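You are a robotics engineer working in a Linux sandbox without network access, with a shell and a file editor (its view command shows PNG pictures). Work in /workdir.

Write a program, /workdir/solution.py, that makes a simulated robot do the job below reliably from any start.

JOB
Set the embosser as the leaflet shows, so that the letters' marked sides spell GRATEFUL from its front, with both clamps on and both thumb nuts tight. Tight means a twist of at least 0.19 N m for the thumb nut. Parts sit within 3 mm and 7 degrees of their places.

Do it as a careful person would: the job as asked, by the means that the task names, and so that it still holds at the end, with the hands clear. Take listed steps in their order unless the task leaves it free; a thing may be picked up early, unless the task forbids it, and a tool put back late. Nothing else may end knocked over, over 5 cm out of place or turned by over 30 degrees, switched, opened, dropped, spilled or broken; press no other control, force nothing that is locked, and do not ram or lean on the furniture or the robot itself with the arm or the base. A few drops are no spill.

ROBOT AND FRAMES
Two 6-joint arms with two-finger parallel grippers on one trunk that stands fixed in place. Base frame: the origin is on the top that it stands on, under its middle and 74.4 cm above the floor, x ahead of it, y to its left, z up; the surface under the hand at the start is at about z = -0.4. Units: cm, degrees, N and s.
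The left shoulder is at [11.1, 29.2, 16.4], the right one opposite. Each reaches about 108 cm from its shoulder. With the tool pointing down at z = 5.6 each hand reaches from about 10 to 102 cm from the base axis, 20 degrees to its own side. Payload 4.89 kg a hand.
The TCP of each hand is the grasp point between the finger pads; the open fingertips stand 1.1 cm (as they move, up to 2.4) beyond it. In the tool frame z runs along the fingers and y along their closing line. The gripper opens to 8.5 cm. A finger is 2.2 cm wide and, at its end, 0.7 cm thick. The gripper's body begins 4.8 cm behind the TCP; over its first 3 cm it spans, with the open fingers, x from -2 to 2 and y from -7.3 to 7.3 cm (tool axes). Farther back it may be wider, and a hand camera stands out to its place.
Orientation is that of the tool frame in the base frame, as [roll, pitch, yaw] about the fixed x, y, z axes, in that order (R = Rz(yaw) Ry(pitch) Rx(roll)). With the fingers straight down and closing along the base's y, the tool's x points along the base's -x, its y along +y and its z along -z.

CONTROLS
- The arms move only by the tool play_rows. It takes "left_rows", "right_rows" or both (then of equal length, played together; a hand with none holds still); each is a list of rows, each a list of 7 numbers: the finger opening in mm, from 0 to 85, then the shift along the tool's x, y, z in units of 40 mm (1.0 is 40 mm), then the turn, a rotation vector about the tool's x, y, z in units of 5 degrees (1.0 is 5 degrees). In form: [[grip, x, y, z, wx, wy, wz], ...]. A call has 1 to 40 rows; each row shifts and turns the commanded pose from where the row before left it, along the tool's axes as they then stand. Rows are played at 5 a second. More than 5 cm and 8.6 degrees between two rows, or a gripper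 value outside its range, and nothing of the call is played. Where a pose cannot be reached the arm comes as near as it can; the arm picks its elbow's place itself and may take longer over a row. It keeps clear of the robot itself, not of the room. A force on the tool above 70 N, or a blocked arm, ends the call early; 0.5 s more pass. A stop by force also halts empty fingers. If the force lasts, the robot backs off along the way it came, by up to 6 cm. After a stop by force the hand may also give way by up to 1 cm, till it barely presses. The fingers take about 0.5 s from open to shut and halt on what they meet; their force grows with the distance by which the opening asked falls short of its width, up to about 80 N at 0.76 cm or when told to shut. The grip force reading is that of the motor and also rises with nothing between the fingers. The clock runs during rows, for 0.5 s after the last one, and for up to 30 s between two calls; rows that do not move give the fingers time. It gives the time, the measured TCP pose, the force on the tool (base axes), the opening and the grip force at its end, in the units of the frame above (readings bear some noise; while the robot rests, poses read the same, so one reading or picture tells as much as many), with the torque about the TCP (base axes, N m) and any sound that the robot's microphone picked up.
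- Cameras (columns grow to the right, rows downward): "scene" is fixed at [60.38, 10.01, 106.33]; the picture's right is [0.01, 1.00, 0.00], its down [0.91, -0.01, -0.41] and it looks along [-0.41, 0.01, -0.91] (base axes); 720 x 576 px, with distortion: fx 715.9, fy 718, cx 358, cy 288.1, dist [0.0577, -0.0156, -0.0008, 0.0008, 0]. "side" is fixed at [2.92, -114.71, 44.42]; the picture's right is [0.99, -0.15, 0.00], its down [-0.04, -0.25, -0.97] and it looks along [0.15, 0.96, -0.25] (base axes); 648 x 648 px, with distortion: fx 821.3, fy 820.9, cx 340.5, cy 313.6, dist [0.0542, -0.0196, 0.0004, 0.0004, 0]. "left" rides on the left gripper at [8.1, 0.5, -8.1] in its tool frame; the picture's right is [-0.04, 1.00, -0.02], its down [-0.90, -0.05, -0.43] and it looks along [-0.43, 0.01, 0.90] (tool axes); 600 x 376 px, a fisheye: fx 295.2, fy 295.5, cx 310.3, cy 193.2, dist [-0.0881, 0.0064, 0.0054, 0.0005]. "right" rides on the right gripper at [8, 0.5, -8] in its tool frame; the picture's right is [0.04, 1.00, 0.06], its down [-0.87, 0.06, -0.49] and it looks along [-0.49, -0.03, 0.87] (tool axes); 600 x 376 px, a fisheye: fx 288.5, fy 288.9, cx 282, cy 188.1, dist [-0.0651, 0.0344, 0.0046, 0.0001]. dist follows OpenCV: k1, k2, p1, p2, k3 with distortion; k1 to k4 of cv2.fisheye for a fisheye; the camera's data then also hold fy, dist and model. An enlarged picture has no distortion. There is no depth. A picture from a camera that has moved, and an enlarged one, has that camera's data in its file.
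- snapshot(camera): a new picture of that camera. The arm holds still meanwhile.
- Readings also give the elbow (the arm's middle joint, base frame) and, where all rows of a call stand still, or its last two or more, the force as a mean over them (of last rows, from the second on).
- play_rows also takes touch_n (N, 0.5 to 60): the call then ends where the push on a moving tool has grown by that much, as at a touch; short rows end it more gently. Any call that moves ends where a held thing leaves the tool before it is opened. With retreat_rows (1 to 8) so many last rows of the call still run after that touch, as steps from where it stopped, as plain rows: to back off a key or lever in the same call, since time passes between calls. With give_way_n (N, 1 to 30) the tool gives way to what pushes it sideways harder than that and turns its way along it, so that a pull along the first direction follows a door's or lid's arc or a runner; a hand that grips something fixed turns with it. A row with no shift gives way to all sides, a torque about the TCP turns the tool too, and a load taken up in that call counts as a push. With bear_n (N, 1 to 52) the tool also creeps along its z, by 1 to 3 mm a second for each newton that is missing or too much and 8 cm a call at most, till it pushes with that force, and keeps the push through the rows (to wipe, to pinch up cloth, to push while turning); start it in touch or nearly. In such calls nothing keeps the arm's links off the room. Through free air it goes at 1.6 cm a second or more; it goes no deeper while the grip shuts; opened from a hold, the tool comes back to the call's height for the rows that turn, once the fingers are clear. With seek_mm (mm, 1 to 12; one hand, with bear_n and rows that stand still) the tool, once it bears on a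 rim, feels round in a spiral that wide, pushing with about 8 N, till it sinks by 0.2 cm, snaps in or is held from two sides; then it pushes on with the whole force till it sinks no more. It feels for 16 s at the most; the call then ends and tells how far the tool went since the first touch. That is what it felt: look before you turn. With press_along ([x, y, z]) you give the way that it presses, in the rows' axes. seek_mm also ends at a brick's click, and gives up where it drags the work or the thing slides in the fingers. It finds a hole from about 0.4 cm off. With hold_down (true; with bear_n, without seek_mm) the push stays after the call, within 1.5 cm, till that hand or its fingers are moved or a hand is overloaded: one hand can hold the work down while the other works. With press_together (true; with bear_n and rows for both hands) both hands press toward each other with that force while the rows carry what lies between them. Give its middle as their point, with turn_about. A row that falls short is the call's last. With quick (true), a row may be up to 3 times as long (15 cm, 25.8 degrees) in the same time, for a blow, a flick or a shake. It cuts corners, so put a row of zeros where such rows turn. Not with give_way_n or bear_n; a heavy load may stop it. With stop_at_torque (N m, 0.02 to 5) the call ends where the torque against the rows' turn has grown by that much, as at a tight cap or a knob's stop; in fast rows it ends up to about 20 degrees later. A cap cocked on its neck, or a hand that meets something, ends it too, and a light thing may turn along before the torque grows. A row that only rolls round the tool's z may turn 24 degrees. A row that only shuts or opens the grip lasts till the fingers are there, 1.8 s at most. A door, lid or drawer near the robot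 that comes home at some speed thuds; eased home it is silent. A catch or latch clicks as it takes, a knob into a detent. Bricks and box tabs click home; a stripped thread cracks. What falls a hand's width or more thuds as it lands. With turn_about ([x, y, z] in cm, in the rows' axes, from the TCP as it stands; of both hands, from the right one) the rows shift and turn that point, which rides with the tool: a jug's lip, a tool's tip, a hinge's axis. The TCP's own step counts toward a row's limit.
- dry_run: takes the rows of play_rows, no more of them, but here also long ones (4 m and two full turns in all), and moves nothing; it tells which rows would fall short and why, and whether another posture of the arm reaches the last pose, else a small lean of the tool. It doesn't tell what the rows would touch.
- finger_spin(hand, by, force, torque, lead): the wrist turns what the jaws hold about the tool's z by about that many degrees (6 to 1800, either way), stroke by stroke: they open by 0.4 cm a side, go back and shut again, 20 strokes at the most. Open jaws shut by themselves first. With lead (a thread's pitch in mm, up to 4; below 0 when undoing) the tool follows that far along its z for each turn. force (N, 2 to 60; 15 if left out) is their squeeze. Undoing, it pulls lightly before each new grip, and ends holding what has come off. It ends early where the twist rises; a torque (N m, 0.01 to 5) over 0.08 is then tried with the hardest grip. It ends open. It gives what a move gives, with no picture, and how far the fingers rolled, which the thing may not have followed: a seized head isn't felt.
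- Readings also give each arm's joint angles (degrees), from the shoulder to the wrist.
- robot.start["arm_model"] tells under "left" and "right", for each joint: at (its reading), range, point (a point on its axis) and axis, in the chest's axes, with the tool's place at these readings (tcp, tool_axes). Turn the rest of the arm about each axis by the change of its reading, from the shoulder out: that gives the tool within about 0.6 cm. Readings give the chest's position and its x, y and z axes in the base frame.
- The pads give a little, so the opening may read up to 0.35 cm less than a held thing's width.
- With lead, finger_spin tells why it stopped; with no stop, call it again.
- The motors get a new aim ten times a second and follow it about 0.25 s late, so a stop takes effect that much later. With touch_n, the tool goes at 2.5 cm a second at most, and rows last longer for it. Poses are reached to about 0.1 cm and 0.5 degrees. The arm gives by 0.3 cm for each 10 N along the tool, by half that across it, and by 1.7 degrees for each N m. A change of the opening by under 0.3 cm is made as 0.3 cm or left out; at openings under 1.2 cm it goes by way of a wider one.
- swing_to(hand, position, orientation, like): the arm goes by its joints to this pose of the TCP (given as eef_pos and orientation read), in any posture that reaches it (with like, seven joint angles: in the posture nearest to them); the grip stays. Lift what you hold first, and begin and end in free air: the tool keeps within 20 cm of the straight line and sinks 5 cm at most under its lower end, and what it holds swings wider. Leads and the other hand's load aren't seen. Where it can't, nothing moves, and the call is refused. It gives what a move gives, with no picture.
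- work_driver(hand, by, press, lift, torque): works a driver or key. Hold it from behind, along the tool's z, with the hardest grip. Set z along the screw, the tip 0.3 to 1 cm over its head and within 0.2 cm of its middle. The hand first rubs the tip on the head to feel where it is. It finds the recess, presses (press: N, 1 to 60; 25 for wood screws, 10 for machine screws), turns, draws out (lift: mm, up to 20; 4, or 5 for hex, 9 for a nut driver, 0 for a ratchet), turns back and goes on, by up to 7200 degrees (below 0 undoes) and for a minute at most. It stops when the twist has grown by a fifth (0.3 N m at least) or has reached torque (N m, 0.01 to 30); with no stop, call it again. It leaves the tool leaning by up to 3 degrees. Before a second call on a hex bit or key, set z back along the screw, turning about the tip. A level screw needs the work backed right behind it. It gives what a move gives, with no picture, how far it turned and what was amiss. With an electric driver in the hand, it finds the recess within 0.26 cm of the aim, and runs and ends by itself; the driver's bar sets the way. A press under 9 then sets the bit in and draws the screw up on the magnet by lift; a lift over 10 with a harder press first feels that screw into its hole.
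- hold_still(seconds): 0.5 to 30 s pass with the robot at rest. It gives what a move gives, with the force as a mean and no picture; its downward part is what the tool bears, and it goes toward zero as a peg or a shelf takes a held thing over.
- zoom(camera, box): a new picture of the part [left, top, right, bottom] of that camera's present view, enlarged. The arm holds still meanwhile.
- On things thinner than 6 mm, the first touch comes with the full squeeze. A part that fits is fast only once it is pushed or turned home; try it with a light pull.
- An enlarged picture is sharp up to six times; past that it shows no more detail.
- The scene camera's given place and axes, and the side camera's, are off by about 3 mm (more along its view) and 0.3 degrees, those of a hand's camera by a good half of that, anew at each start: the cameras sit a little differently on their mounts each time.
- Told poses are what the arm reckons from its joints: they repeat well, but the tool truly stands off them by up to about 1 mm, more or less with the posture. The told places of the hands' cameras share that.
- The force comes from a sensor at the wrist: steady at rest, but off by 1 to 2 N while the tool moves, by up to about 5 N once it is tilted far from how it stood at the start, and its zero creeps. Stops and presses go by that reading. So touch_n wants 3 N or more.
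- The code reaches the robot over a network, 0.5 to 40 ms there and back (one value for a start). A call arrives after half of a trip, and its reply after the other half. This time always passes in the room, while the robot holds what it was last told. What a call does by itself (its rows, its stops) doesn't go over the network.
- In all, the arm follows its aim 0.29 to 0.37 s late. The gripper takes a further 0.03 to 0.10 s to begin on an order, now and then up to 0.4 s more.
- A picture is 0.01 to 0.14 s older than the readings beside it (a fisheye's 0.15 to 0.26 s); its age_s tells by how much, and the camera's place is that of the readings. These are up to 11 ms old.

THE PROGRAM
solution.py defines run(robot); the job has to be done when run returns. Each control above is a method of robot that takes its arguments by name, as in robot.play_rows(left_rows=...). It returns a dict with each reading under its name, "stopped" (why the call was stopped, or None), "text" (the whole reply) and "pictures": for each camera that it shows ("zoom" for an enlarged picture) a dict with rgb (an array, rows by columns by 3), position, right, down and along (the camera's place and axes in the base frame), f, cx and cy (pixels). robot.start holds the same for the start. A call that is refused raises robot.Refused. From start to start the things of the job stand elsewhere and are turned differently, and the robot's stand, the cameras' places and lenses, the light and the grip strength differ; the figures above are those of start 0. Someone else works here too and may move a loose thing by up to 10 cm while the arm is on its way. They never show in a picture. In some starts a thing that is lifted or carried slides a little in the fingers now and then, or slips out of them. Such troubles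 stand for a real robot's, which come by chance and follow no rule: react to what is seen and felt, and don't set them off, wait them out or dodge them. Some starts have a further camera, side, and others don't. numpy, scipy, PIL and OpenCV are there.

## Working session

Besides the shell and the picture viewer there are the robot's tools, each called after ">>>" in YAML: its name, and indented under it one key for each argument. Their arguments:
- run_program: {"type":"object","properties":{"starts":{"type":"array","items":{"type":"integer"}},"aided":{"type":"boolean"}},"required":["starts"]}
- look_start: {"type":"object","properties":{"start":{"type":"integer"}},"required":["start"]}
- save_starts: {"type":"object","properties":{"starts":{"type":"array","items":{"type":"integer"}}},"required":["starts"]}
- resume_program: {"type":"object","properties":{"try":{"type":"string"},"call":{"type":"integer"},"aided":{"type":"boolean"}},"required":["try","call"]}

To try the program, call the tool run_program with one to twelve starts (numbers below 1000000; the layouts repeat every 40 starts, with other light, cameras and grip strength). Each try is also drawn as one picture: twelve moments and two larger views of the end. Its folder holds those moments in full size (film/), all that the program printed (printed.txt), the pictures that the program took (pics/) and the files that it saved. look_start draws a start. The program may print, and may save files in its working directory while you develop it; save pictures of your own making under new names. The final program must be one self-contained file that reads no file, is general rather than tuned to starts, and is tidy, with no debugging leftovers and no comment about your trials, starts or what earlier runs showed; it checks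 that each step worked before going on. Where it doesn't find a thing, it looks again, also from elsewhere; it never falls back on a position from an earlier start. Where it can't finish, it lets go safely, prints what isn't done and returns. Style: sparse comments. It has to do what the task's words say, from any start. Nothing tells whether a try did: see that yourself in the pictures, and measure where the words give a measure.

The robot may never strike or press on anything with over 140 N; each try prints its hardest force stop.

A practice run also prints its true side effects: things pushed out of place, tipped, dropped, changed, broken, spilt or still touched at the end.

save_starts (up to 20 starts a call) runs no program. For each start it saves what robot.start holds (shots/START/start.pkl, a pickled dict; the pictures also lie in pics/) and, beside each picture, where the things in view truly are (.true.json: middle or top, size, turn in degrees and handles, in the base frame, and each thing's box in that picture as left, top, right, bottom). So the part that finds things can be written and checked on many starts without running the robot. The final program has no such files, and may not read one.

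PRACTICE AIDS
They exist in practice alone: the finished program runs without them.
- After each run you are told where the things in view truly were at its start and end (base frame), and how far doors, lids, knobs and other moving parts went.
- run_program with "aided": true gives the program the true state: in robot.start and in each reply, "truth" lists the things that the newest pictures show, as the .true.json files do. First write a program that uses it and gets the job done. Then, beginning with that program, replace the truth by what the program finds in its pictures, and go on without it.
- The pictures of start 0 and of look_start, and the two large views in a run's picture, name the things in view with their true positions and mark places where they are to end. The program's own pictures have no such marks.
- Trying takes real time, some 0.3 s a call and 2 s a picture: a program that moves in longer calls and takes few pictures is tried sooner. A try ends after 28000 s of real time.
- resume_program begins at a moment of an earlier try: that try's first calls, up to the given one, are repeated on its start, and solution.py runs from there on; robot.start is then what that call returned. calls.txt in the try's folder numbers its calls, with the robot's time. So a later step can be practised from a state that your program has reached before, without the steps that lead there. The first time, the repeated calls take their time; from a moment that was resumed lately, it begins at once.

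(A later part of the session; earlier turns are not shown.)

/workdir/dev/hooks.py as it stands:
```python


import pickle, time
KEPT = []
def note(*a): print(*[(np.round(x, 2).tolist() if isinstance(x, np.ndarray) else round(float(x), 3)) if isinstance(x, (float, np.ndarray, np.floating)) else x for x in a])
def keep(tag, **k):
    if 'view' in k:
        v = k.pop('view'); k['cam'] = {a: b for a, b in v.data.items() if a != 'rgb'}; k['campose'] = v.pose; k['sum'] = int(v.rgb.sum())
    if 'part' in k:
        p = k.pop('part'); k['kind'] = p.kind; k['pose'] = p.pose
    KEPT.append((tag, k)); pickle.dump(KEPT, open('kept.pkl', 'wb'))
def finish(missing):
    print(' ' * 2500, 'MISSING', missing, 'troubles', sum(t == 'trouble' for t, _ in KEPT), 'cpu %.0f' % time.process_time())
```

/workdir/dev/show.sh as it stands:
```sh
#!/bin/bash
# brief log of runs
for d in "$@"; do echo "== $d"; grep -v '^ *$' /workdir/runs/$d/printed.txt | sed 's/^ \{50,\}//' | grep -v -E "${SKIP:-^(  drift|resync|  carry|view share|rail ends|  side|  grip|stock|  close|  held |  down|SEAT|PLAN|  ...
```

```bash
cd /workdir && dev/show.sh 021_start8 021_start6 021_start3 021_start1
```

```text
== 021_start8
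CAL left 0.982 [0.18, -0.15, -0.04] [0.0, 0.0, 0.02]
CAL right 0.975 [-0.15, 0.02, 0.22] [0.0, -0.0, 0.05]
rail 0.235 [31.87, -1.57, 1.18] -101.218 1.06
RAIL right [31.92, -1.49, 1.31] -101.517 1.067
  eased [0.03, 0.02, 2.33]
  eased [-0.04, 0.03, 2.34]
  eased [0.25, 0.04, 0.19]
  held0 [-0.24, -0.1, 0.0, -0.53, 0.43, 0.83] 0.713 [0.04, -0.08, -0.23, -0.25, -1.99, 0.1] 0.827
  held0 [-0.18, -0.01, 0.0, -0.76, 0.86, 0.29] 0.752 [0.07, 0.02, -0.19, -0.24, -1.35, -0.01] 0.877
  held0 [-0.26, 0.06, 0.0, -0.07, 1.06, 0.75] 0.7 [0.05, 0.08, -0.23, 0.24, -1.58, 0.07] 0.894
  held0 [0.0, 0.01, 0.0, -0.39, -1.84, 0.05] 0.677 [0.01, 0.01, 0.01, -0.41, -1.8, 0.05] 0.676
  held0 [-0.01, -0.0, -0.06, -0.52, -2.53, -0.02] 0.693 [-0.28, -0.01, -0.31, -0.54, -1.56, -0.27] 0.886
  eased [0.05, -0.03, 0.02]
  eased [-0.07, 0.01, 0.58]
TURN left thumb nut left 11 0.0
  seated 22 -0.0 [0.4, 0.2, -0.6] 2.72 737.2
0.02/4 0.02/4 -0.03/4 -0.05/4 0.04/4 0.09/4 0.10/4 0.05/4 0.07/4 0.07/4 0.10/4 -0.01/4 -0.01/4 -0.10/4 -0.05/4 -0.06/4 -0.11/4 -0.12/4 0.05/4 0.08/4 0.17/4 0.20/6 0.20/4 0.23/5 0.25/13 0.25/22 0.29/16 TWIST sd 0.05 grip 
  eased [-0.14, -0.04, 0.55]
TURN right thumb nut left 11 0.0
  seated 22 -0.231 [0.8, -1.5, 0.1] 2.69 1174.0
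0.11/4 -0.11/4 -0.10/4 0.19/4 0.02/4 0.20/6 0.13/4 0.12/4 -0.10/4 -0.14/4 -0.14/4 -0.21/4 0.12/4 -0.03/4 0.09/4 0.13/4 0.14/4 0.12/4 0.20/4 0.30/16 TWIST sd 0.09 grip 42.6
The embosser is set.
MISSING [] troubles 0 cpu 45
== 021_start6
CAL left 0.979 [0.38, -0.38, -0.11] [-0.0, -0.0, 0.03]
CAL right 0.967 [-0.08, 0.23, 0.36] [0.0, 0.0, 0.07]
rail 0.302 [23.67, 40.44, 1.18] -81.788 0.92
dry 13 left : row 4, 5, 6, 7, 8, 9, 10, 11 (row 4:  meet the robot's body; short by 0.8 cm and 0.0 degrees; another posture of the arm re
dry 11 left : row 2, 3, 4, 5, 6, 7, 8, 9, 10, 11 (row 2:  meet the robot's body; short by 1.7 cm and 2.0 degrees; another posture of the 
RAIL left [24.38, 40.97, 1.19] -81.62 0.92
dry 14 left : row 7, 8, 9, 10, 11, 12, 13, 14 (row 7:  meet the robot's body; short by 1.7 cm and 3.0 degrees; another posture of the arm
dry 26 right : row 20, 21, 22, 23, 24, 25, 26 (row 20:  meet the other arm; short by 0.4 cm and 1.0 degrees; no clear posture reaches the
dry 26 right : row 22, 23, 24, 25, 26 (row 22:  meet the other arm; short by 1.9 cm and 5.0 degrees; no clear posture reaches the last po
dry 26 right : row 23, 24, 25, 26 (row 23:  meet the other arm; short by 2.5 cm and 4.0 degrees; no clear posture reaches the last pose f
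dry 26 right : row 22, 23, 24, 25, 26 (row 22:  meet the other arm; short by 1.6 cm and 5.0 degrees; no clear posture reaches the last po
dry 26 right : row 23, 24, 25, 26 (row 23:  meet the other arm; short by 1.7 cm and 4.0 degrees; no clear posture reaches the last pose f
dry 26 right : row 24, 25, 26 (row 24:  meet the other arm; short by 3.4 cm and 5.0 degrees; no clear posture reaches the last pose from 
dry 34 left : row 30, 31, 32, 33, 34 (row 30:  meet the robot's body; short by 3.2 cm and 0.0 degrees; no clear posture reaches the last 
dry 20 left : row 18, 19, 20 (row 18:  meet the robot's body; short by 3.2 cm and 0.0 degrees; no clear posture reaches the last pose fro
dry 22 left : row 20, 21, 22 (row 20:  meet the robot's body; short by 3.2 cm and 0.0 degrees; no clear posture reaches the last pose fro
dry 36 right : row 35, 36 (row 35:  meet the other arm; short by 5.7 cm and 0.0 degrees; no clear posture reaches the last pose from here
dry 25 right : row 24, 25 (row 24:  meet the other arm; short by 1.8 cm and 0.0 degrees; no clear posture reaches the last pose from here
dry 26 right : row 25, 26 (row 25:  meet the other arm; short by 1.8 cm and 0.0 degrees; no clear posture reaches the last pose from here
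dry 25 right : row 22, 23, 24, 25 (row 22:  meet the other arm; short by 2.6 cm and 0.0 degrees; another posture of the arm reaches the l
dry 25 right : row 22, 23, 24, 25 (row 22:  meet the other arm; short by 2.3 cm and 1.0 degrees; another posture of the arm reaches the l
dry 25 right : row 22, 23, 24, 25 (row 22:  meet the other arm; short by 2.7 cm and 1.0 degrees; another posture of the arm reaches the l
dry 32 left : row 28, 29, 30, 31, 32 (row 28:  meet the robot's body; short by 3.4 cm and 0.0 degrees; no clear posture reaches the last 
dry 18 left : row 16, 17, 18 (row 16:  meet the robot's body; short by 3.4 cm and 0.0 degrees; no clear posture reaches the last pose fro
dry 20 left : row 18, 19, 20 (row 18:  meet the robot's body; short by 3.4 cm and 0.0 degrees; no clear posture reaches the last pose fro
dry 32 left : row 28, 29, 30, 31, 32 (row 28:  meet the robot's body; short by 3.2 cm and 0.0 degrees; no clear posture reaches the last 
dry 18 left : row 16, 17, 18 (row 16:  meet the robot's body; short by 3.2 cm and 0.0 degrees; no clear posture reaches the last pose fro
dry 20 left : row 18, 19, 20 (row 18:  meet the robot's body; short by 3.2 cm and 0.0 degrees; no clear posture reaches the last pose fro
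dry 24 right : row 22, 23, 24 (row 22:  meet the other arm; short by 0.5 cm and 0.0 degrees; another posture of the arm reaches the last 
dry 25 right : row 23, 24, 25 (row 23:  meet the other arm; short by 0.5 cm and 0.0 degrees; another posture of the arm reaches the last 
dry 26 right : row 24, 25, 26 (row 24:  meet the other arm; short by 0.5 cm and 0.0 degrees; another posture of the arm reaches the last 
dry 34 left : row 30, 31, 32, 33, 34 (row 30:  meet the robot's body; short by 3.2 cm and 0.0 degrees; no clear posture reaches the last 
dry 20 left : row 18, 19, 20 (row 18:  meet the robot's body; short by 3.2 cm and 0.0 degrees; no clear posture reaches the last pose fro
dry 22 left : row 20, 21, 22 (row 20:  meet the robot's body; short by 3.2 cm and 0.0 degrees; no clear posture reaches the last pose fro
dry 36 right : row 33, 34, 35, 36 (row 33:  meet the other arm; short by 0.5 cm and 0.0 degrees; no clear posture reaches the last pose f
dry 25 right : row 22, 24, 25 (row 22:  meet the other arm; short by 1.1 cm and 0.0 degrees; no clear posture reaches the last pose from 
dry 26 right : row 23, 25, 26 (row 23:  meet the other arm; short by 1.7 cm and 1.0 degrees; no clear posture reaches the last pose from 
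dry 24 right : row 21, 22, 23, 24 (row 21:  meet the other arm; short by 4.4 cm and 1.0 degrees; no clear posture reaches the last pose f
dry 25 right : row 22, 23, 24, 25 (row 22:  meet the other arm; short by 3.9 cm and 1.0 degrees; no clear posture reaches the last pose f
dry 26 right : row 23, 24, 25, 26 (row 23:  meet the other arm; short by 4.6 cm and 1.0 degrees; no clear posture reaches the last pose f
dry 34 left : row 30, 31, 32, 33, 34 (row 30:  meet the robot's body; short by 3.2 cm and 0.0 degrees; no clear posture reaches the last 
dry 20 left : row 18, 19, 20 (row 18:  meet the robot's body; short by 3.2 cm and 0.0 degrees; no clear posture reaches the last pose fro
dry 22 left : row 20, 21, 22 (row 20:  meet the robot's body; short by 3.2 cm and 0.0 degrees; no clear posture reaches the last pose fro
dry 36 right : row 35, 36 (row 35:  meet the other arm; short by 5.7 cm and 0.0 degrees; no clear posture reaches the last pose from here
dry 25 right : row 24, 25 (row 24:  meet the other arm; short by 1.8 cm and 0.0 degrees; no clear posture reaches the last pose from here
dry 26 right : row 25, 26 (row 25:  meet the other arm; short by 1.8 cm and 0.0 degrees; no clear posture reaches the last pose from here
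dry 25 right : row 22, 23, 24, 25 (row 22:  meet the other arm; short by 2.6 cm and 0.0 degrees; another posture of the arm reaches the l
dry 25 right : row 22, 23, 24, 25 (row 22:  meet the other arm; short by 2.3 cm and 1.0 degrees; another posture of the arm reaches the l
dry 25 right : row 22, 23, 24, 25 (row 22:  meet the other arm; short by 2.7 cm and 1.0 degrees; another posture of the arm reaches the l
dry 32 left : row 28, 29, 30, 31, 32 (row 28:  meet the robot's body; short by 3.4 cm and 0.0 degrees; no clear posture reaches the last 
dry 18 left : row 16, 17, 18 (row 16:  meet the robot's body; short by 3.4 cm and 0.0 degrees; no clear posture reaches the last pose fro
dry 20 left : row 18, 19, 20 (row 18:  meet the robot's body; short by 3.4 cm and 0.0 degrees; no clear posture reaches the last pose fro
dry 34 left : row 30, 31, 32, 33, 34 (row 30:  meet the robot's body; short by 3.2 cm and 0.0 degrees; no clear posture reaches the last 
dry 20 left : row 18, 19, 20 (row 18:  meet the robot's body; short by 3.2 cm and 0.0 degrees; no clear posture reaches the last pose fro
dry 22 left : row 20, 21, 22 (row 20:  meet the robot's body; short by 3.2 cm and 0.0 degrees; no clear posture reaches the last pose fro
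dry 24 right : row 22, 23, 24 (row 22:  meet the other arm; short by 0.5 cm and 0.0 degrees; another posture of the arm reaches the last 
dry 25 right : row 23, 24, 25 (row 23:  meet the other arm; short by 0.5 cm and 0.0 degrees; another posture of the arm reaches the last 
dry 26 right : row 24, 25, 26 (row 24:  meet the other arm; short by 0.5 cm and 0.0 degrees; another posture of the arm reaches the last 
spots [34.28, 31.37, -0.26] [48.98, 19.37, -0.26] [30.68, 46.07, -0.26] [15.08, 16.97, -0.26] finals 0
spots [34.28, 31.37, -0.26] [15.08, 16.97, -0.26] [30.68, 46.07, -0.26] [48.98, 19.37, -0.26] finals 0
left clamp: no hand can take the part
dry 26 right : row 20, 21, 22, 23, 24, 25, 26 (row 20:  meet the other arm; short by 0.4 cm and 1.0 degrees; no clear posture reaches the
dry 26 right : row 22, 23, 24, 25, 26 (row 22:  meet the other arm; short by 1.7 cm and 4.0 degrees; no clear posture reaches the last po
dry 26 right : row 23, 24, 25, 26 (row 23:  meet the other arm; short by 2.5 cm and 4.0 degrees; no clear posture reaches the last pose f
dry 26 right : row 22, 23, 24, 25, 26 (row 22:  meet the other arm; short by 1.6 cm and 5.0 degrees; no clear posture reaches the last po
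dry 26 right : row 23, 24, 25, 26 (row 23:  meet the other arm; short by 1.6 cm and 4.0 degrees; no clear posture reaches the last pose f
dry 26 right : row 24, 25, 26 (row 24:  meet the other arm; short by 3.4 cm and 5.0 degrees; no clear posture reaches the last pose from 
dry 34 left : row 30, 31, 32, 33, 34 (row 30:  meet the robot's body; short by 3.2 cm and 0.0 degrees; no clear posture reaches the last 
dry 20 left : row 18, 19, 20 (row 18:  meet the robot's body; short by 3.2 cm and 0.0 degrees; no clear posture reaches the last pose fro
dry 22 left : row 20, 21, 22 (row 20:  meet the robot's body; short by 3.2 cm and 0.0 degrees; no clear posture reaches the last pose fro
dry 36 right : row 35, 36 (row 35:  meet the other arm; short by 5.1 cm and 0.0 degrees; no clear posture reaches the last pose from here
dry 25 right : row 24, 25 (row 24:  meet the other arm; short by 1.2 cm and 0.0 degrees; no clear posture reaches the last pose from here
dry 26 right : row 25, 26 (row 25:  meet the other arm; short by 1.3 cm and 0.0 degrees; no clear posture reaches the last pose from here
dry 25 right : row 22, 23, 24, 25 (row 22:  meet the other arm; short by 2.6 cm and 0.0 degrees; another posture of the arm reaches the l
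dry 25 right : row 22, 23, 24, 25 (row 22:  meet the other arm; short by 2.3 cm and 1.0 degrees; another posture of the arm reaches the l
dry 25 right : row 22, 23, 24, 25 (row 22:  meet the other arm; short by 2.7 cm and 1.0 degrees; another posture of the arm reaches the l
dry 32 left : row 28, 29, 30, 31, 32 (row 28:  meet the robot's body; short by 3.4 cm and 0.0 degrees; no clear posture reaches the last 
dry 18 left : row 16, 17, 18 (row 16:  meet the robot's body; short by 3.4 cm and 0.0 degrees; no clear posture reaches the last pose fro
dry 20 left : row 18, 19, 20 (row 18:  meet the robot's body; short by 3.4 cm and 0.0 degrees; no clear posture reaches the last pose fro
dry 32 left : row 28, 29, 30, 31, 32 (row 28:  meet the robot's body; short by 3.4 cm and 0.0 degrees; no clear posture reaches the last 
dry 18 left : row 16, 17, 18 (row 16:  meet the robot's body; short by 3.2 cm and 0.0 degrees; no clear posture reaches the last pose fro
dry 20 left : row 18, 19, 20 (row 18:  meet the robot's body; short by 3.2 cm and 0.0 degrees; no clear posture reaches the last pose fro
dry 24 right : row 22, 23, 24 (row 22:  meet the other arm; short by 0.3 cm and 0.0 degrees; another posture of the arm reaches the last 
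dry 25 right : row 23, 24, 25 (row 23:  meet the other arm; short by 0.3 cm and 0.0 degrees; another posture of the arm reaches the last 
dry 26 right : row 24, 25, 26 (row 24:  meet the other arm; short by 0.3 cm and 0.0 degrees; another posture of the arm reaches the last 
dry 34 left : row 30, 31, 32, 33, 34 (row 30:  meet the robot's body; short by 3.2 cm and 0.0 degrees; no clear posture reaches the last 
dry 20 left : row 18, 19, 20 (row 18:  meet the robot's body; short by 3.2 cm and 0.0 degrees; no clear posture reaches the last pose fro
dry 22 left : row 20, 21, 22 (row 20:  meet the robot's body; short by 3.2 cm and 0.0 degrees; no clear posture reaches the last pose fro
dry 36 right : row 34, 35, 36 (row 34:  meet the other arm; short by 7.1 cm and 0.0 degrees; no clear posture reaches the last pose from 
dry 25 right : row 22, 24, 25 (row 22:  meet the other arm; short by 1.1 cm and 0.0 degrees; no clear posture reaches the last pose from 
dry 26 right : row 23, 25, 26 (row 23:  meet the other arm; short by 1.9 cm and 1.0 degrees; no clear posture reaches the last pose from 
dry 24 right : row 21, 22, 23, 24 (row 21:  meet the other arm; short by 4.5 cm and 1.0 degrees; no clear posture reaches the last pose f
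dry 25 right : row 22, 23, 24, 25 (row 22:  meet the other arm; short by 3.9 cm and 1.0 degrees; no clear posture reaches the last pose f
dry 26 right : row 23, 24, 25, 26 (row 23:  meet the other arm; short by 4.6 cm and 1.0 degrees; no clear posture reaches the last pose f
dry 34 left : row 30, 31, 32, 33, 34 (row 30:  meet the robot's body; short by 3.2 cm and 0.0 degrees; no clear posture reaches the last 
dry 20 left : row 18, 19, 20 (row 18:  meet the robot's body; short by 3.2 cm and 0.0 degrees; no clear posture reaches the last pose fro
dry 22 left : row 20, 21, 22 (row 20:  meet the robot's body; short by 3.2 cm and 0.0 degrees; no clear posture reaches the last pose fro
dry 36 right : row 35, 36 (row 35:  meet the other arm; short by 5.1 cm and 0.0 degrees; no clear posture reaches the last pose from here
dry 25 right : row 24, 25 (row 24:  meet the other arm; short by 1.2 cm and 0.0 degrees; no clear posture reaches the last pose from here
dry 26 right : row 25, 26 (row 25:  meet the other arm; short by 1.3 cm and 0.0 degrees; no clear posture reaches the last pose from here
dry 25 right : row 22, 23, 24, 25 (row 22:  meet the other arm; short by 2.6 cm and 0.0 degrees; another posture of the arm reaches the l
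dry 25 right : row 22, 23, 24, 25 (row 22:  meet the other arm; short by 2.3 cm and 1.0 degrees; another posture of the arm reaches the l
< truncated lines 129-882 >
.../4 0.19/4 0.22/5 0.17/4 0.15/4 0.17/4 0.15/4 0.08/4 0.08/4 0.09/4 0.02/4 0.02/4 -0.06/4 -0.06/4 -0.03/4 -0.04/4 -0.10/4 -0.07/4 -0.02/4 0.07/4 0.13/4 0.17/4 0.22
-0.01/4 0.00/4 -0.03/4 -0.14/4 -0.16/4 -0.04/4 0.06/4 0.17/4 0.21/4 0.23/4 0.18/4 0.18/4 0.17/4 0.12/4 0.13/4 0.13/4 0.08/4 0.07/4 0.03/4 0.01/4 0.01/4 -0.08/4 -0.06/4 -0.06/4 -0.07/4 -0.01/4 0.06/4 0.12/4 0.20/4 0.23/5 
-0.10/4 -0.05/4 -0.02/4 -0.11/4 -0.03/4 -0.00/4 0.13/4 0.15/4 0.22/5 0.19/4 0.14/4 0.16/4 0.14/4 0.09/4 0.12/4 0.08/4 0.05/4 0.03/4 0.03/4 -0.03/4 -0.04/4 -0.06/4 -0.11/4 -0.05/4 -0.04/4 0.01/4 0.07/4 0.14/4 0.22/5 0.21/
-0.03/4 -0.08/4 -0.12/4 -0.15/4 -0.09/4 0.02/4 0.09/4 0.17/4 0.19/4 0.19/4 0.16/4 0.15/4 0.12/4 0.09/4 0.10/4 0.10/4 0.07/4 0.04/4 0.06/4 -0.02/4 -0.04/4 -0.11/4 -0.08/4 -0.12/4 -0.02/4 0.08/4 0.14/4 0.18/4 0.23/4 0.19/4
-0.07/4 -0.05/4 -0.18/4 -0.11/4 0.00/4 0.10/4 0.09/4 0.18/4 0.20/4 0.18/4 0.17/4 0.10/4 0.10/4 0.12/4 0.10/4 0.06/4 0.04/4 0.04/4 -0.02/4 -0.04/4 -0.04/4 -0.09/4 -0.11/4 -0.07/4 -0.03/4 0.05/4 0.11/4 0.18/4 0.20/4 0.21/4
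-0.08/4 -0.08/4 -0.19/4 -0.08/4 -0.01/4 0.10/4 0.04/4 0.14/4 0.21/4 0.18/4 0.14/4 0.14/4 0.10/4 0.11/4 0.11/4 0.06/4 0.00/4 0.03/4 0.01/4 -0.05/4 -0.03/4 -0.06/4 -0.17/4 -0.05/4 -0.01/4 0.08/4 0.14/4 0.20/4 0.22/5 0.18/4
-0.12/4 -0.09/4 -0.16/4 -0.12/4 -0.03/4 0.06/4 0.10/4 0.14/4 0.19/4 0.15/4 0.16/4 0.15/4 0.09/4 0.12/4 0.15/4 0.05/4 0.05/4 0.04/4 -0.00/4 -0.01/4 -0.07/4 -0.09/4 -0.16/4 -0.13/4 0.00/4 0.07/4 0.08/4 0.15/4 0.21/4 0.19/4
-0.07/4 -0.11/4 -0.14/4 -0.14/4 -0.08/4 0.10/4 0.09/4 0.18/4 0.21/4 0.17/4 0.14/4 0.13/4 0.14/4 0.13/4 0.09/4 0.02/4 0.01/4 0.01/4 -0.02/4 -0.06/4 -0.07/4 -0.06/4 -0.17/4 -0.02/4 0.05/4 0.08/4 0.17/4 0.18/4 0.21/4 0.19/4
-0.11/4 -0.03/4 -0.14/4 -0.15/4 0.03/4 0.10/4 0.15/4 0.17/4 0.22/4 0.13/4 0.14/4 0.13/4 0.12/4 0.14/4 0.05/4 0.08/4 0.04/4 0.01/4 -0.07/4 -0.02/4 -0.06/4 -0.07/4 -0.14/4 -0.09/4 -0.03/4 0.08/4 0.14/4 0.21/4 0.23/6 0.17/4
-0.02/4 -0.10/4 -0.11/4 -0.10/4 -0.05/4 0.09/4 0.18/4 0.16/4 0.23/7 0.20/4 0.16/4 0.14/4 0.14/4 0.11/4 0.09/4 0.07/4 0.07/4 0.03/4 -0.02/4 -0.02/4 -0.03/4 -0.05/4 -0.09/4 -0.07/4 0.02/4 0.07/4 0.13/4 0.23/5 0.22/4 0.16/4
-0.06/4 -0.12/4 -0.14/4 -0.06/4 -0.05/4 0.07/4 0.03/4 0.16/4 0.20/4 0.16/4 0.12/4 0.11/4 0.11/4 0.12/4 0.11/4 0.09/4 0.07/4 0.05/4 0.01/4 -0.01/4 -0.08/4 -0.14/4 -0.12/4 -0.09/4 -0.01/4 0.08/4 0.14/4 0.20/4 0.22/4 0.16/4
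-0.09/4 -0.13/4 -0.08/4 -0.03/4 -0.02/4 0.09/4 0.13/4 0.22/4 0.24/7 0.21/4 0.18/4 0.18/4 0.12/4 0.11/4 0.16/4 0.11/4 0.08/4 0.05/4 0.03/4 -0.04/4 -0.00/4 -0.07/4 -0.06/4 -0.08/4 0.04/4 0.10/4 0.18/4 0.23/5 0.23/6 0.21/4 
-0.06/4 -0.12/4 -0.11/4 -0.10/4 -0.02/4 0.08/4 0.11/4 0.19/4 0.18/4 0.16/4 0.15/4 0.14/4 0.10/4 0.08/4 0.09/4 0.09/4 -0.00/4 0.02/4 -0.02/4 -0.04/4 -0.06/4 -0.07/4 -0.16/4 -0.00/4 0.03/4 0.07/4 0.13/4 0.21/4 0.23/5 0.21/
-0.05/4 -0.15/4 -0.22/4 -0.09/4 -0.06/4 0.06/4 0.13/4 0.18/4 0.20/4 0.20/4 0.14/4 0.11/4 0.16/4 0.06/4 0.10/4 0.09/4 0.04/4 0.02/4 0.01/4 -0.01/4 -0.09/4 -0.16/4 -0.15/4 -0.10/4 0.01/4 0.04/4 0.12/4 0.19/4 0.21/4 0.17/4 
-0.11/4 -0.16/4 -0.09/4 -0.08/4 -0.04/4 0.03/4 0.15/4 0.20/4 0.22/4 0.17/4 0.12/4 0.12/4 0.13/4 0.08/4 0.09/4 0.11/4 0.00/4 -0.01/4 -0.03/4 -0.07/4 -0.07/4 -0.14/4 -0.13/4 -0.03/4 0.00/4 0.09/4 0.15/4 0.21/4 0.22/4 0.14/
-0.06/4 -0.07/4 -0.13/4 -0.05/4 0.08/4 0.07/4 0.14/4 0.20/4 0.22/4 0.18/4 0.15/4 0.15/4 0.11/4 0.09/4 0.11/4 0.06/4 0.04/4 0.06/4 0.02/4 -0.02/4 -0.04/4 -0.13/4 -0.14/4 -0.03/4 0.07/4 0.12/4 0.16/4 0.21/4 0.23/5 0.21/4 0
-0.06/4 -0.09/4 -0.12/4 -0.02/4 0.04/4 0.04/4 0.12/4 0.21/4 0.18/4 0.11/4 0.12/4 0.14/4 0.13/4 0.10/4 0.07/4 0.06/4 -0.01/4 0.05/4 0.00/4 -0.08/4 -0.02/4 -0.13/4 -0.11/4 -0.03/4 0.06/4 0.12/4 0.16/4 0.21/4 0.22/5 0.19/4 
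-0.07/4 -0.09/4 -0.16/4 -0.10/4 -0.07/4 0.02/4 0.10/4 0.17/4 0.21/4 0.14/4 0.15/4 0.13/4 0.09/4 0.10/4 0.13/4 0.04/4 0.03/4 0.01/4 -0.05/4 -0.04/4 -0.06/4 -0.12/4 -0.15/4 -0.08/4 -0.03/4 0.08/4 0.12/4 0.20/4 0.20/4 0.15/
-0.11/4 -0.11/4 -0.19/4 -0.12/4 0.03/4 0.02/4 0.08/4 0.17/4 0.23/4 0.12/4 0.15/4 0.12/4 0.12/4 0.06/4 0.07/4 0.03/4 0.09/4 0.02/4 0.00/4 -0.07/4 -0.07/4 -0.11/4 -0.13/4 -0.12/4 -0.01/4 0.08/4 0.10/4 0.19/4 0.20/4 0.14/4 
-0.08/4 -0.11/4 -0.14/4 -0.06/4 -0.01/4 0.07/4 0.16/4 0.21/4 0.21/4 0.18/4 0.16/4 0.17/4 0.13/4 0.11/4 0.11/4 0.08/4 0.08/4 0.00/4 0.05/4 -0.00/4 -0.03/4 -0.02/4 -0.08/4 -0.08/4 0.02/4 0.11/4 0.14/4 0.22/4 0.22/4 0.20/4 
-0.09/4 -0.06/4 -0.17/4 -0.07/4 0.02/4 0.07/4 0.12/4 0.18/4 0.23/4 0.15/4 0.13/4 0.13/4 0.15/4 0.11/4 0.09/4 0.07/4 0.05/4 0.04/4 0.02/4 -0.05/4 -0.04/4 -0.11/4 -0.13/4 0.01/4 0.01/4 0.13/4 0.13/4 0.16/4 0.23/4 0.17/4 0.
left thumb nut: the nut did not get tight
TURN left thumb nut left 11 0.0
  seated 0 -0.05 [3.4, 1.2, -0.7] 2.56 15192.5
-0.04/4 -0.06/4 -0.14/4 -0.12/4 -0.02/4 0.08/4 0.13/4 0.19/4 0.20/4 0.15/4 0.12/4 0.09/4 0.11/4 0.12/4 0.08/4 0.03/4 0.00/4 0.01/4 -0.00/4 -0.03/4 -0.06/4 -0.08/4 -0.15/4 -0.11/4 -0.01/4 0.07/4 0.12/4 0.17/4 0.22/4 0.14/
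-0.07/4 -0.16/4 -0.16/4 -0.02/4 0.02/4 0.08/4 0.11/4 0.18/4 0.18/4 0.16/4 0.12/4 0.10/4 0.10/4 0.11/4 0.13/4 0.03/4 0.03/4 -0.02/4 -0.03/4 -0.04/4 -0.08/4 -0.13/4 -0.17/4 -0.07/4 0.04/4 0.07/4 0.15/4 0.18/4 0.20/4 0.15/4
-0.04/4 -0.11/4 -0.15/4 -0.13/4 -0.02/4 -0.03/4 0.12/4 0.21/4 0.21/4 0.14/4 0.14/4 0.13/4 0.15/4 0.09/4 0.08/4 0.05/4 0.03/4 0.04/4 -0.02/4 -0.07/4 -0.03/4 -0.08/4 -0.17/4 -0.09/4 0.00/4 0.06/4 0.14/4 0.18/4 0.22/4 0.16/
-0.07/4 -0.11/4 -0.13/4 -0.04/4 0.02/4 -0.01/4 0.14/4 0.18/4 0.21/4 0.16/4 0.17/4 0.15/4 0.09/4 0.07/4 0.09/4 0.03/4 0.06/4 0.04/4 0.03/4 -0.04/4 -0.04/4 -0.03/4 -0.07/4 -0.06/4 0.05/4 0.08/4 0.17/4 0.19/4 0.22/4 0.18/4 
-0.06/4 -0.06/4 -0.14/4 -0.07/4 0.00/4 0.03/4 0.10/4 0.16/4 0.21/4 0.17/4 0.16/4 0.13/4 0.17/4 0.10/4 0.09/4 0.07/4 0.06/4 0.02/4 -0.03/4 -0.03/4 -0.05/4 -0.06/4 -0.08/4 -0.07/4 -0.02/4 0.05/4 0.11/4 0.19/4 0.20/4 0.18/4
-0.08/4 -0.08/4 -0.09/4 0.01/4 -0.01/4 0.05/4 0.10/4 0.22/5 0.20/4 0.17/4 0.16/4 0.19/4 0.13/4 0.11/4 0.12/4 0.10/4 0.02/4 0.06/4 0.04/4 -0.03/4 -0.05/4 -0.06/4 -0.13/4 -0.06/4 0.00/4 0.06/4 0.12/4 0.18/4 0.21/4 0.17/4 0
-0.01/4 -0.01/4 -0.14/4 -0.02/4 -0.01/4 0.07/4 0.14/4 0.22/4 0.23/8 0.20/4 0.19/4 0.15/4 0.16/4 0.10/4 0.15/4 0.08/4 0.10/4 0.01/4 0.00/4 0.02/4 -0.05/4 -0.03/4 -0.10/4 -0.04/4 0.04/4 0.10/4 0.15/4 0.22/4 0.23/6 0.23/5 0
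-0.07/4 -0.12/4 -0.15/4 -0.06/4 0.05/4 0.10/4 0.16/4 0.18/4 0.22/6 0.23/4 0.14/4 0.11/4 0.11/4 0.08/4 0.09/4 0.13/4 0.04/4 0.04/4 -0.02/4 -0.04/4 -0.06/4 -0.15/4 -0.11/4 -0.09/4 0.05/4 0.09/4 0.16/4 0.22/4 0.23/5 0.20/4 
-0.03/4 -0.11/4 -0.15/4 0.00/4 -0.01/4 0.02/4 0.14/4 0.19/4 0.23/5 0.20/4 0.12/4 0.15/4 0.18/4 0.12/4 0.07/4 0.08/4 0.07/4 0.01/4 0.04/4 -0.04/4 -0.09/4 -0.06/4 -0.06/4 -0.05/4 0.06/4 0.11/4 0.15/4 0.22/4 0.23/4 0.20/4 0
-0.06/4 -0.03/4 -0.13/4 -0.12/4 -0.01/4 0.06/4 0.10/4 0.17/4 0.22/5 0.20/4 0.16/4 0.16/4 0.14/4 0.14/4 0.07/4 0.04/4 0.07/4 0.05/4 -0.04/4 -0.07/4 -0.06/4 -0.04/4 -0.14/4 -0.09/4 0.01/4 0.09/4 0.15/4 0.17/4 0.20/4 0.14/4
-0.13/4 -0.07/4 -0.16/4 -0.11/4 -0.02/4 -0.03/4 0.09/4 0.15/4 0.20/4 0.12/4 0.15/4 0.13/4 0.09/4 0.05/4 0.02/4 0.01/4 0.00/4 0.00/4 -0.06/4 -0.01/4 -0.02/4 -0.07/4 -0.16/4 -0.04/4 -0.01/4 0.06/4 0.12/4 0.20/4 0.20/4 0.19
-0.02/4 -0.15/4 -0.12/4 -0.02/4 -0.04/4 0.09/4 0.14/4 0.21/4 0.22/5 0.19/4 0.14/4 0.11/4 0.12/4 0.09/4 0.08/4 0.08/4 0.01/4 0.04/4 -0.03/4 -0.08/4 -0.05/4 -0.10/4 -0.15/4 -0.03/4 0.03/4 0.07/4 0.14/4 0.22/4 0.23/6 0.20/4
-0.12/4 -0.14/4 -0.11/4 -0.12/4 -0.00/4 0.06/4 0.08/4 0.17/4 0.19/4 0.18/4 0.14/4 0.13/4 0.15/4 0.12/4 0.11/4 0.05/4 0.02/4 0.04/4 0.00/4 -0.07/4 -0.05/4 -0.09/4 -0.12/4 -0.11/4 -0.00/4 0.07/4 0.16/4 0.20/4 0.22/4 0.16/4
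-0.13/4 -0.04/4 -0.14/4 0.01/4 0.01/4 0.12/4 0.09/4 0.15/4 0.18/4 0.15/4 0.13/4 0.13/4 0.11/4 0.09/4 0.09/4 0.09/4 0.04/4 0.03/4 -0.02/4 -0.00/4 -0.11/4 -0.13/4 -0.10/4 -0.06/4 0.01/4 0.07/4 0.13/4 0.19/4 0.19/4 0.16/4 0
-0.12/4 -0.11/4 -0.19/4 -0.12/4 -0.01/4 0.08/4 0.16/4 0.18/4 0.21/4 0.15/4 0.09/4 0.11/4 0.08/4 0.08/4 0.06/4 0.06/4 -0.01/4 0.02/4 0.01/4 -0.06/4 -0.06/4 -0.07/4 -0.13/4 -0.06/4 -0.00/4 0.06/4 0.15/4 0.19/4 0.21/4 0.14/
-0.06/4 -0.09/4 -0.09/4 -0.04/4 0.00/4 0.07/4 0.09/4 0.18/4 0.22/5 0.20/4 0.20/4 0.16/4 0.15/4 0.13/4 0.13/4 0.12/4 0.10/4 0.02/4 -0.03/4 -0.03/4 -0.03/4 -0.07/4 -0.15/4 -0.09/4 0.03/4 0.12/4 0.16/4 0.21/4 0.23/7 0.18/4 
-0.08/4 -0.10/4 -0.12/4 -0.07/4 0.04/4 0.02/4 0.18/4 0.23/5 0.22/5 0.20/4 0.16/4 0.11/4 0.16/4 0.09/4 0.10/4 0.04/4 0.02/4 0.02/4 0.02/4 -0.03/4 -0.09/4 -0.08/4 -0.10/4 -0.05/4 -0.01/4 0.05/4 0.13/4 0.20/4 0.22/4 0.13/4 
-0.09/4 -0.03/4 -0.08/4 -0.04/4 -0.04/4 0.10/4 0.19/4 0.20/4 0.22/4 0.18/4 0.18/4 0.13/4 0.16/4 0.11/4 0.12/4 0.08/4 0.11/4 0.07/4 0.04/4 -0.05/4 -0.06/4 -0.05/4 -0.10/4 -0.03/4 0.04/4 0.08/4 0.18/4 0.21/4 0.24/8 0.16/4 
-0.08/4 -0.11/4 -0.10/4 -0.02/4 0.04/4 0.10/4 0.16/4 0.18/4 0.21/4 0.19/4 0.17/4 0.16/4 0.12/4 0.14/4 0.02/4 0.08/4 0.01/4 0.09/4 -0.04/4 -0.02/4 -0.07/4 -0.04/4 -0.14/4 -0.06/4 0.04/4 0.11/4 0.15/4 0.22/4 0.21/4 0.18/4 
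-0.08/4 -0.10/4 -0.07/4 -0.00/4 0.04/4 0.00/4 0.08/4 0.14/4 0.17/4 0.14/4 0.14/4 0.11/4 0.12/4 0.08/4 0.07/4 0.02/4 -0.02/4 -0.02/4 -0.06/4 -0.07/4 -0.13/4 -0.07/4 -0.14/4 -0.06/4 -0.01/4 0.02/4 0.20/4 0.19/4 0.20/4 0.14
-0.06/4 -0.12/4 -0.15/4 -0.07/4 0.10/4 0.07/4 0.14/4 0.18/4 0.19/4 0.14/4 0.14/4 0.12/4 0.11/4 0.12/4 0.05/4 0.08/4 0.02/4 0.04/4 -0.02/4 -0.04/4 -0.06/4 -0.11/4 -0.10/4 -0.05/4 0.02/4 0.10/4 0.14/4 0.19/4 0.20/4 0.17/4 
-0.04/4 -0.09/4 -0.16/4 -0.08/4 -0.01/4 0.03/4 0.17/4 0.18/4 0.21/4 0.17/4 0.14/4 0.11/4 0.13/4 0.10/4 0.07/4 0.11/4 0.03/4 -0.01/4 -0.03/4 -0.04/4 -0.04/4 -0.04/4 -0.13/4 -0.08/4 0.01/4 0.07/4 0.11/4 0.20/4 0.21/4 0.19/
-0.09/4 -0.20/4 -0.15/4 -0.11/4 -0.10/4 -0.00/4 0.11/4 0.18/4 0.21/4 0.14/4 0.09/4 0.08/4 0.11/4 0.06/4 0.08/4 0.01/4 -0.02/4 -0.06/4 -0.02/4 -0.03/4 -0.06/4 -0.19/4 -0.16/4 -0.11/4 0.00/4 0.04/4 0.09/4 0.18/4 0.18/4 0.1
-0.12/4 -0.11/4 -0.13/4 -0.05/4 -0.01/4 0.04/4 0.11/4 0.20/4 0.23/5 0.16/4 0.13/4 0.19/4 0.18/4 0.17/4 0.07/4 0.10/4 0.07/4 0.04/4 0.03/4 -0.03/4 -0.05/4 -0.11/4 -0.09/4 -0.07/4 0.02/4 0.06/4 0.14/4 0.16/4 0.22/4 0.18/4 
-0.04/4 -0.05/4 -0.09/4 -0.11/4 -0.04/4 0.09/4 0.13/4 0.19/4 0.23/4 0.15/4 0.16/4 0.14/4 0.08/4 0.09/4 0.07/4 0.07/4 0.05/4 0.01/4 -0.05/4 -0.03/4 -0.03/4 -0.04/4 -0.10/4 -0.03/4 -0.02/4 0.05/4 0.17/4 0.20/4 0.22/5 0.20/
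-0.12/4 -0.09/4 -0.13/4 -0.06/4 0.07/4 0.10/4 0.14/4 0.21/4 0.21/4 0.16/4 0.16/4 0.15/4 0.10/4 0.07/4 0.08/4 0.07/4 0.05/4 0.03/4 0.03/4 0.00/4 -0.07/4 -0.03/4 -0.10/4 -0.04/4 0.03/4 0.08/4 0.16/4 0.19/4 0.22/4 0.19/4 0.
-0.12/4 -0.03/4 -0.19/4 -0.13/4 -0.03/4 0.02/4 0.07/4 0.16/4 0.17/4 0.18/4 0.16/4 0.12/4 0.11/4 0.15/4 0.06/4 0.05/4 0.05/4 -0.01/4 -0.03/4 -0.00/4 -0.06/4 -0.01/4 -0.15/4 -0.07/4 -0.02/4 0.05/4 0.13/4 0.21/4 0.20/4 0.16
-0.06/4 -0.08/4 -0.17/4 -0.08/4 -0.03/4 0.10/4 0.10/4 0.15/4 0.18/4 0.15/4 0.10/4 0.10/4 0.10/4 0.15/4 0.09/4 0.02/4 0.05/4 0.02/4 0.01/4 -0.02/4 -0.03/4 -0.12/4 -0.11/4 -0.05/4 0.00/4 0.03/4 0.14/4 0.16/4 0.21/4 0.17/4 
-0.08/4 -0.07/4 -0.18/4 -0.10/4 -0.02/4 0.07/4 0.15/4 0.22/4 0.22/4 0.17/4 0.14/4 0.13/4 0.12/4 0.14/4 0.12/4 0.14/4 0.07/4 -0.01/4 0.02/4 -0.02/4 -0.07/4 -0.07/4 -0.10/4 -0.07/4 0.00/4 0.09/4 0.12/4 0.16/4 0.22/4 0.18/4
-0.07/4 -0.09/4 -0.13/4 -0.10/4 -0.05/4 0.06/4 0.10/4 0.18/4 0.19/4 0.16/4 0.15/4 0.13/4 0.12/4 0.12/4 0.12/4 0.05/4 0.02/4 0.00/4 -0.01/4 -0.07/4 -0.01/4 -0.15/4 -0.14/4 -0.09/4 0.04/4 0.09/4 0.13/4 0.20/4 0.21/4 0.19/4
-0.03/4 -0.09/4 -0.15/4 -0.07/4 0.06/4 0.11/4 0.15/4 0.18/4 0.21/4 0.20/4 0.18/4 0.13/4 0.14/4 0.10/4 0.08/4 0.07/4 0.11/4 0.05/4 -0.02/4 -0.00/4 -0.06/4 -0.05/4 -0.12/4 -0.04/4 0.02/4 0.09/4 0.16/4 0.22/4 0.22/4 0.18/4 
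-0.13/4 -0.11/4 -0.14/4 -0.11/4 -0.02/4 0.05/4 0.11/4 0.17/4 0.18/4 0.18/4 0.14/4 0.09/4 0.04/4 0.08/4 0.09/4 0.04/4 0.02/4 -0.02/4 -0.08/4 -0.03/4 -0.03/4 -0.07/4 -0.20/4 -0.07/4 0.03/4 0.08/4 0.10/4 0.17/4 0.18/4 0.13/
-0.02/4 -0.13/4 -0.16/4 -0.07/4 0.02/4 0.03/4 0.09/4 0.20/4 0.17/4 0.16/4 0.13/4 0.10/4 0.13/4 0.12/4 0.05/4 0.11/4 0.06/4 0.02/4 0.04/4 -0.02/4 -0.08/4 -0.16/4 -0.09/4 -0.06/4 0.01/4 0.06/4 0.14/4 0.19/4 0.19/4 0.17/4 0
-0.02/4 -0.05/4 -0.18/4 -0.05/4 -0.01/4 0.03/4 0.14/4 0.15/4 0.21/4 0.19/4 0.18/4 0.16/4 0.17/4 0.12/4 0.11/4 0.10/4 0.05/4 0.05/4 -0.01/4 0.00/4 -0.02/4 -0.13/4 -0.10/4 -0.09/4 -0.00/4 0.08/4 0.12/4 0.20/4 0.19/4 0.17/4
-0.03/4 -0.13/4 -0.15/4 -0.04/4 -0.03/4 0.07/4 0.09/4 0.17/4 0.22/4 0.16/4 0.14/4 0.12/4 0.13/4 0.11/4 0.08/4 
== 021_start1
CAL left 0.979 [0.09, -0.09, 0.47] [-0.0, 0.0, 0.29]
CAL right 0.923 [-0.06, 0.15, 0.18] [-0.0, -0.0, -0.21]
rail 0.321 [32.83, 2.08, 1.18] -98.992 1.04
RAIL left [32.86, 2.96, 0.88] -98.642 1.06
dry 22 left : row 20 (row 20:  meet the other arm; short by 0.9 cm and 0.0 degrees; another posture of the arm reaches the last pose)
dry 23 left : row 21 (row 21:  meet the other arm; short by 0.9 cm and 0.0 degrees; another posture of the arm reaches the last pose)
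dry 26 left : row 24 (row 24:  meet the other arm; short by 0.9 cm and 0.0 degrees; another posture of the arm reaches the last pose)
  held0 [0.1, -0.06, -0.04, -0.4, -1.73, 0.03] 0.662 [-0.19, -0.05, -0.29, -0.2, -0.8, -0.37] 0.813
  eased [-0.12, -0.03, 0.1]
STOP stopped in row 7 (left hand): the held thing left the tool; the commanded pose is now the measured one [0.02, 0.01, 0.06, 0.06, -0.04, -0.01] [31.61, 27.89, 8.2] ['time: 173.8']
letter A: the left arm did not get there: stopped in row 7 (left hand): the held thing left the tool; the commanded pose is now the measured one
STOP stopped in row 6 (left hand): the held thing left the tool; the commanded pose is now the measured one [-0.03, -0.07, 0.03, -0.04, -0.06, -0.03] [42.84, 25.77, 8.28] ['time: 335.7']
letter F: the left arm did not get there: stopped in row 6 (left hand): the held thing left the tool; the commanded pose is now the measured one
  held0 [-0.03, -0.05, -0.06, 0.36, -2.34, -0.44] 0.707 [-0.29, -0.04, -0.29, 0.17, -1.43, -0.02] 0.864
  eased [0.04, 0.05, 1.29]
  eased [-0.09, 0.02, 0.67]
TURN left thumb nut left 11 0.0
  seated 30 -0.09 [0.3, -0.4, -0.6] 2.77 805.2
-0.01/4 -0.03/4 -0.02/4 -0.02/4 -0.06/4 -0.21/4 -0.02/4 -0.23/4 -0.13/4 0.10/4 0.13/4 0.16/4 0.18/4 0.17/4 0.22/11 0.22/8 0.22/8 0.24/20 0.23/10 0.25/27 0.24/15 0.24/15 0.24/16 0.23/7 0.23/8 0.21/10 0.22/7 0.20/6 0.19/5 
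0.13/4 0.18/5 0.24/32 0.24/26 0.26/40 0.27/40 0.23/18 0.13/4 0.18/5 0.17/4 0.09/4 0.14/6 0.04/4 0.04/4 0.03/4 0.07/4 0.08/4 0.17/4 0.07/4 -0.01/4 -0.20/4 0.06/4 -0.02/4 0.07/4 0.23/5 0.21/5 0.24/10 0.25/26 0.30/16 TWIST 
  eased [-0.08, -0.0, 0.69]
TURN right thumb nut left 11 0.0
  seated 30 -0.21 [0.0, 0.3, -0.1] 2.7 1748.1
0.14/4 0.15/4 0.18/4 0.18/4 0.17/6 0.17/4 0.22/12 0.21/4 0.23/31 0.25/40 0.24/37 0.21/10 0.22/16 0.17/4 0.19/7 0.09/4 0.18/6 0.14/5 0.17/4 0.05/4 0.03/4 0.02/4 0.00/4 -0.04/4 -0.11/4 -0.09/4 -0.11/4 -0.23/4 0.03/4 0.22/5
-0.08/4 0.04/4 -0.07/4 -0.15/4 -0.18/4 0.19/4 -0.00/4 -0.03/4 -0.07/4 0.06/4 0.14/4 0.20/8 0.21/9 0.26/40 0.28/40 0.29/39 TWIST sd 0.13 grip 45.0
The embosser is set.
MISSING [] troubles 2 cpu 48
```

```bash
cd /workdir && cat >> dev/hooks.py <<'E'
_run = run
class Capped:
    def __init__(self, robot): self.__dict__.update(r=robot, n=0)
    def __getattr__(self, k):
        if k in ('play_rows', 'hold_still', 'dry_run', 'finger_spin', 'zoom', 'snapshot'):
            self.__dict__['n'] += 3 if k in ('zoom', 'snapshot') else 1
            if self.n > 1700: raise self.r.Refused('practice cap')
        return getattr(self.r, k)
def run(robot): _run(Capped(robot))
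E
cat > dev/show.sh <<'E'
#!/bin/bash
# brief log of runs
for d in "$@"; do echo "== $d (dry $(grep -c '^dry' /workdir/runs/$d/printed.txt))"; grep -v '^ *$' /workdir/runs/$d/printed.txt | sed 's/^ \{50,\}//' | grep -v -E "${SKIP:-^(dry|CAL|rail |  drift|resync|  carry|view share|  side|  grip|stock|  close|  held|  down|SEAT|PLAN|    ease|The emb)}" | cut -c1-${W:-170} | head -${N:-30}; done
E
grep -m3 -E "seated" runs/021_start3/printed.txt | sed 's/.*seated/seated/'; for s in 8 3 1; do grep -m2 '  grip' runs/021_start$s/printed.txt; done; grep -E "^SEAT left thumb" runs/021_start3/printed.txt | head -3; du -sh runs; SKIP='^(dry|CAL|rail |  drift|resync|  carry|view share|  side|  grip|  held|  down|    ease|The emb)' N=200 dev/show.sh 021_start1 | sed -n '/letter A: the left/,/SEAT letter F/p' | cut -c1-150
```

```text
seated 32 -0.01 [1.0, -0.5, 0.7] 2.64 935.7
seated 33 -0.12 [0.4, -0.9, -0.1] 2.64 1123.0
seated 34 -0.1 [0.8, -0.7, 0.9] 2.64 1309.6
  grip [20.45, -20.01, 1.23] 73.548 1.92 1.921 [0.4, 0.3, 0.0] 49.0
  grip [33.34, 22.02, 1.45] 41.348 1.92 1.921 [0.5, 0.0, -0.1] 48.6
  grip [24.44, -28.79, 0.96] 105.308 1.84 1.83 [0.1, -0.6, 0.4] 26.5
  grip [32.41, 23.39, 1.16] 68.27 1.84 1.83 [-0.1, -0.7, 0.3] 27.0
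  grip [24.91, -21.4, 0.81] 84.282 1.94 1.907 [0.3, -0.3, 0.1] 29.4
  grip [38.29, 27.98, 1.02] 13.27 1.94 1.907 [0.3, 0.3, -0.2] 29.4
SEAT left thumb nut [-0.0, -0.0, 0.64, 0.0] 0.895 1.0 641.4
SEAT left thumb nut [-0.03, -0.0, -0.11, 0.0] 0.817 1.0 1681.4
SEAT left thumb nut [-0.01, 0.02, -0.19, -0.0] 0.738 1.0 1686.5
597M	runs
letter A: the left arm did not get there: stopped in row 7 (left hand): the held thing left the tool; the commanded pose is now the measured one
stock [31.66, 29.09] L:0.98/0.78 K:0.88/0.63 P:0.97/0.82 A:0.97/0.76 F:0.96/0.77 E:0.98/0.80 | L:0.87/0.62
stock [30.13, 28.66] U:0.98/0.74 L:0.99/0.75 A:0.98/0.71 K:0.83/0.56 | 
PLAN letter A right [0.15, 0.0, 3.57] lean 0.0 0.0 open 0.9 cost -0.53 -0.426 [33.18, 5.02, 0.88] [0.0, 0.0, 1.0]
  close A [-0.09, 0.0, -0.07, 0.0, 0.0, -0.02] z 0.364 0.956 0.957
SEAT letter A [-0.12, 0.04, 0.0, 0.06] 0.94 0.948 236.0
stock [13.64, -19.15] T:0.99/0.82 clamp:0.88/0.64 nut:0.95/0.65 nut:0.96/0.70 | L:0.88/0.46
PLAN letter T left [0.45, 0.0, 3.57] lean 0.0 0.0 open 0.9 cost -0.182 -0.1 [32.89, 3.16, 0.88] [0.0, 0.0, 1.0]
  close T [-0.07, -0.0, -0.08, 0.0, 0.0, 0.19] z 0.35 0.928 0.951
SEAT letter T [-0.0, -0.02, 0.0, -0.25] 0.906 0.95 285.3
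stock [43.68, 38.86] L:0.99/0.82 U:0.99/0.81 F:0.97/0.76 K:0.93/0.66 P:0.97/0.78 E:0.97/0.80 | 
PLAN letter E left [0.6, -0.0, 3.57] lean 0.0 0.0 open 0.9 cost -0.066 0.059 [32.65, 1.56, 0.88] [0.0, 0.0, 1.0]
  close E [0.12, 0.09, -0.03, 0.0, 0.0, 0.27] z 0.399 0.959 0.926
SEAT letter E [0.02, -0.03, 0.0, -0.12] 0.918 0.932 317.7
stock [43.25, 27.92] F:0.97/0.76 K:0.95/0.57 L:0.98/0.90 P:0.98/0.81 | L:0.87/0.63
PLAN letter F left [0.6, -0.0, 3.57] lean 0.0 0.0 open 0.9 cost -0.009 0.103 [32.42, 0.07, 0.88] [0.0, 0.0, 1.0]
  close F [0.12, 0.06, -0.05, 0.0, 0.0, -0.45] z 0.381 0.935 0.925
STOP stopped in row 6 (left hand): the held thing left the tool; the commanded pose is now the measured one [-0.03, -0.07, 0.03, -0.04, -0.06, -0.03] 
letter F: the left arm did not get there: stopped in row 6 (left hand): the held thing left the tool; the commanded pose is now the measured one
stock [43.32, 28.0] K:0.95/0.56 P:0.98/0.82 L:0.98/0.90 F:0.98/0.77 | L:0.90/0.56
stock [42.38, 27.82] F:0.98/0.75 L:0.98/0.88 P:0.98/0.82 K:0.92/0.59 | 
PLAN letter F left [0.6, -0.0, 3.57] lean 0.0 0.0 open 0.9 cost -0.016 0.101 [32.42, 0.07, 0.88] [0.0, 0.0, 1.0]
  close F [0.14, 0.06, -0.05, 0.0, 0.0, -0.29] z 0.376 0.936 0.927
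SEAT letter F [0.0, 0.03, 0.0, -0.26] 0.904 0.928 374.1
```

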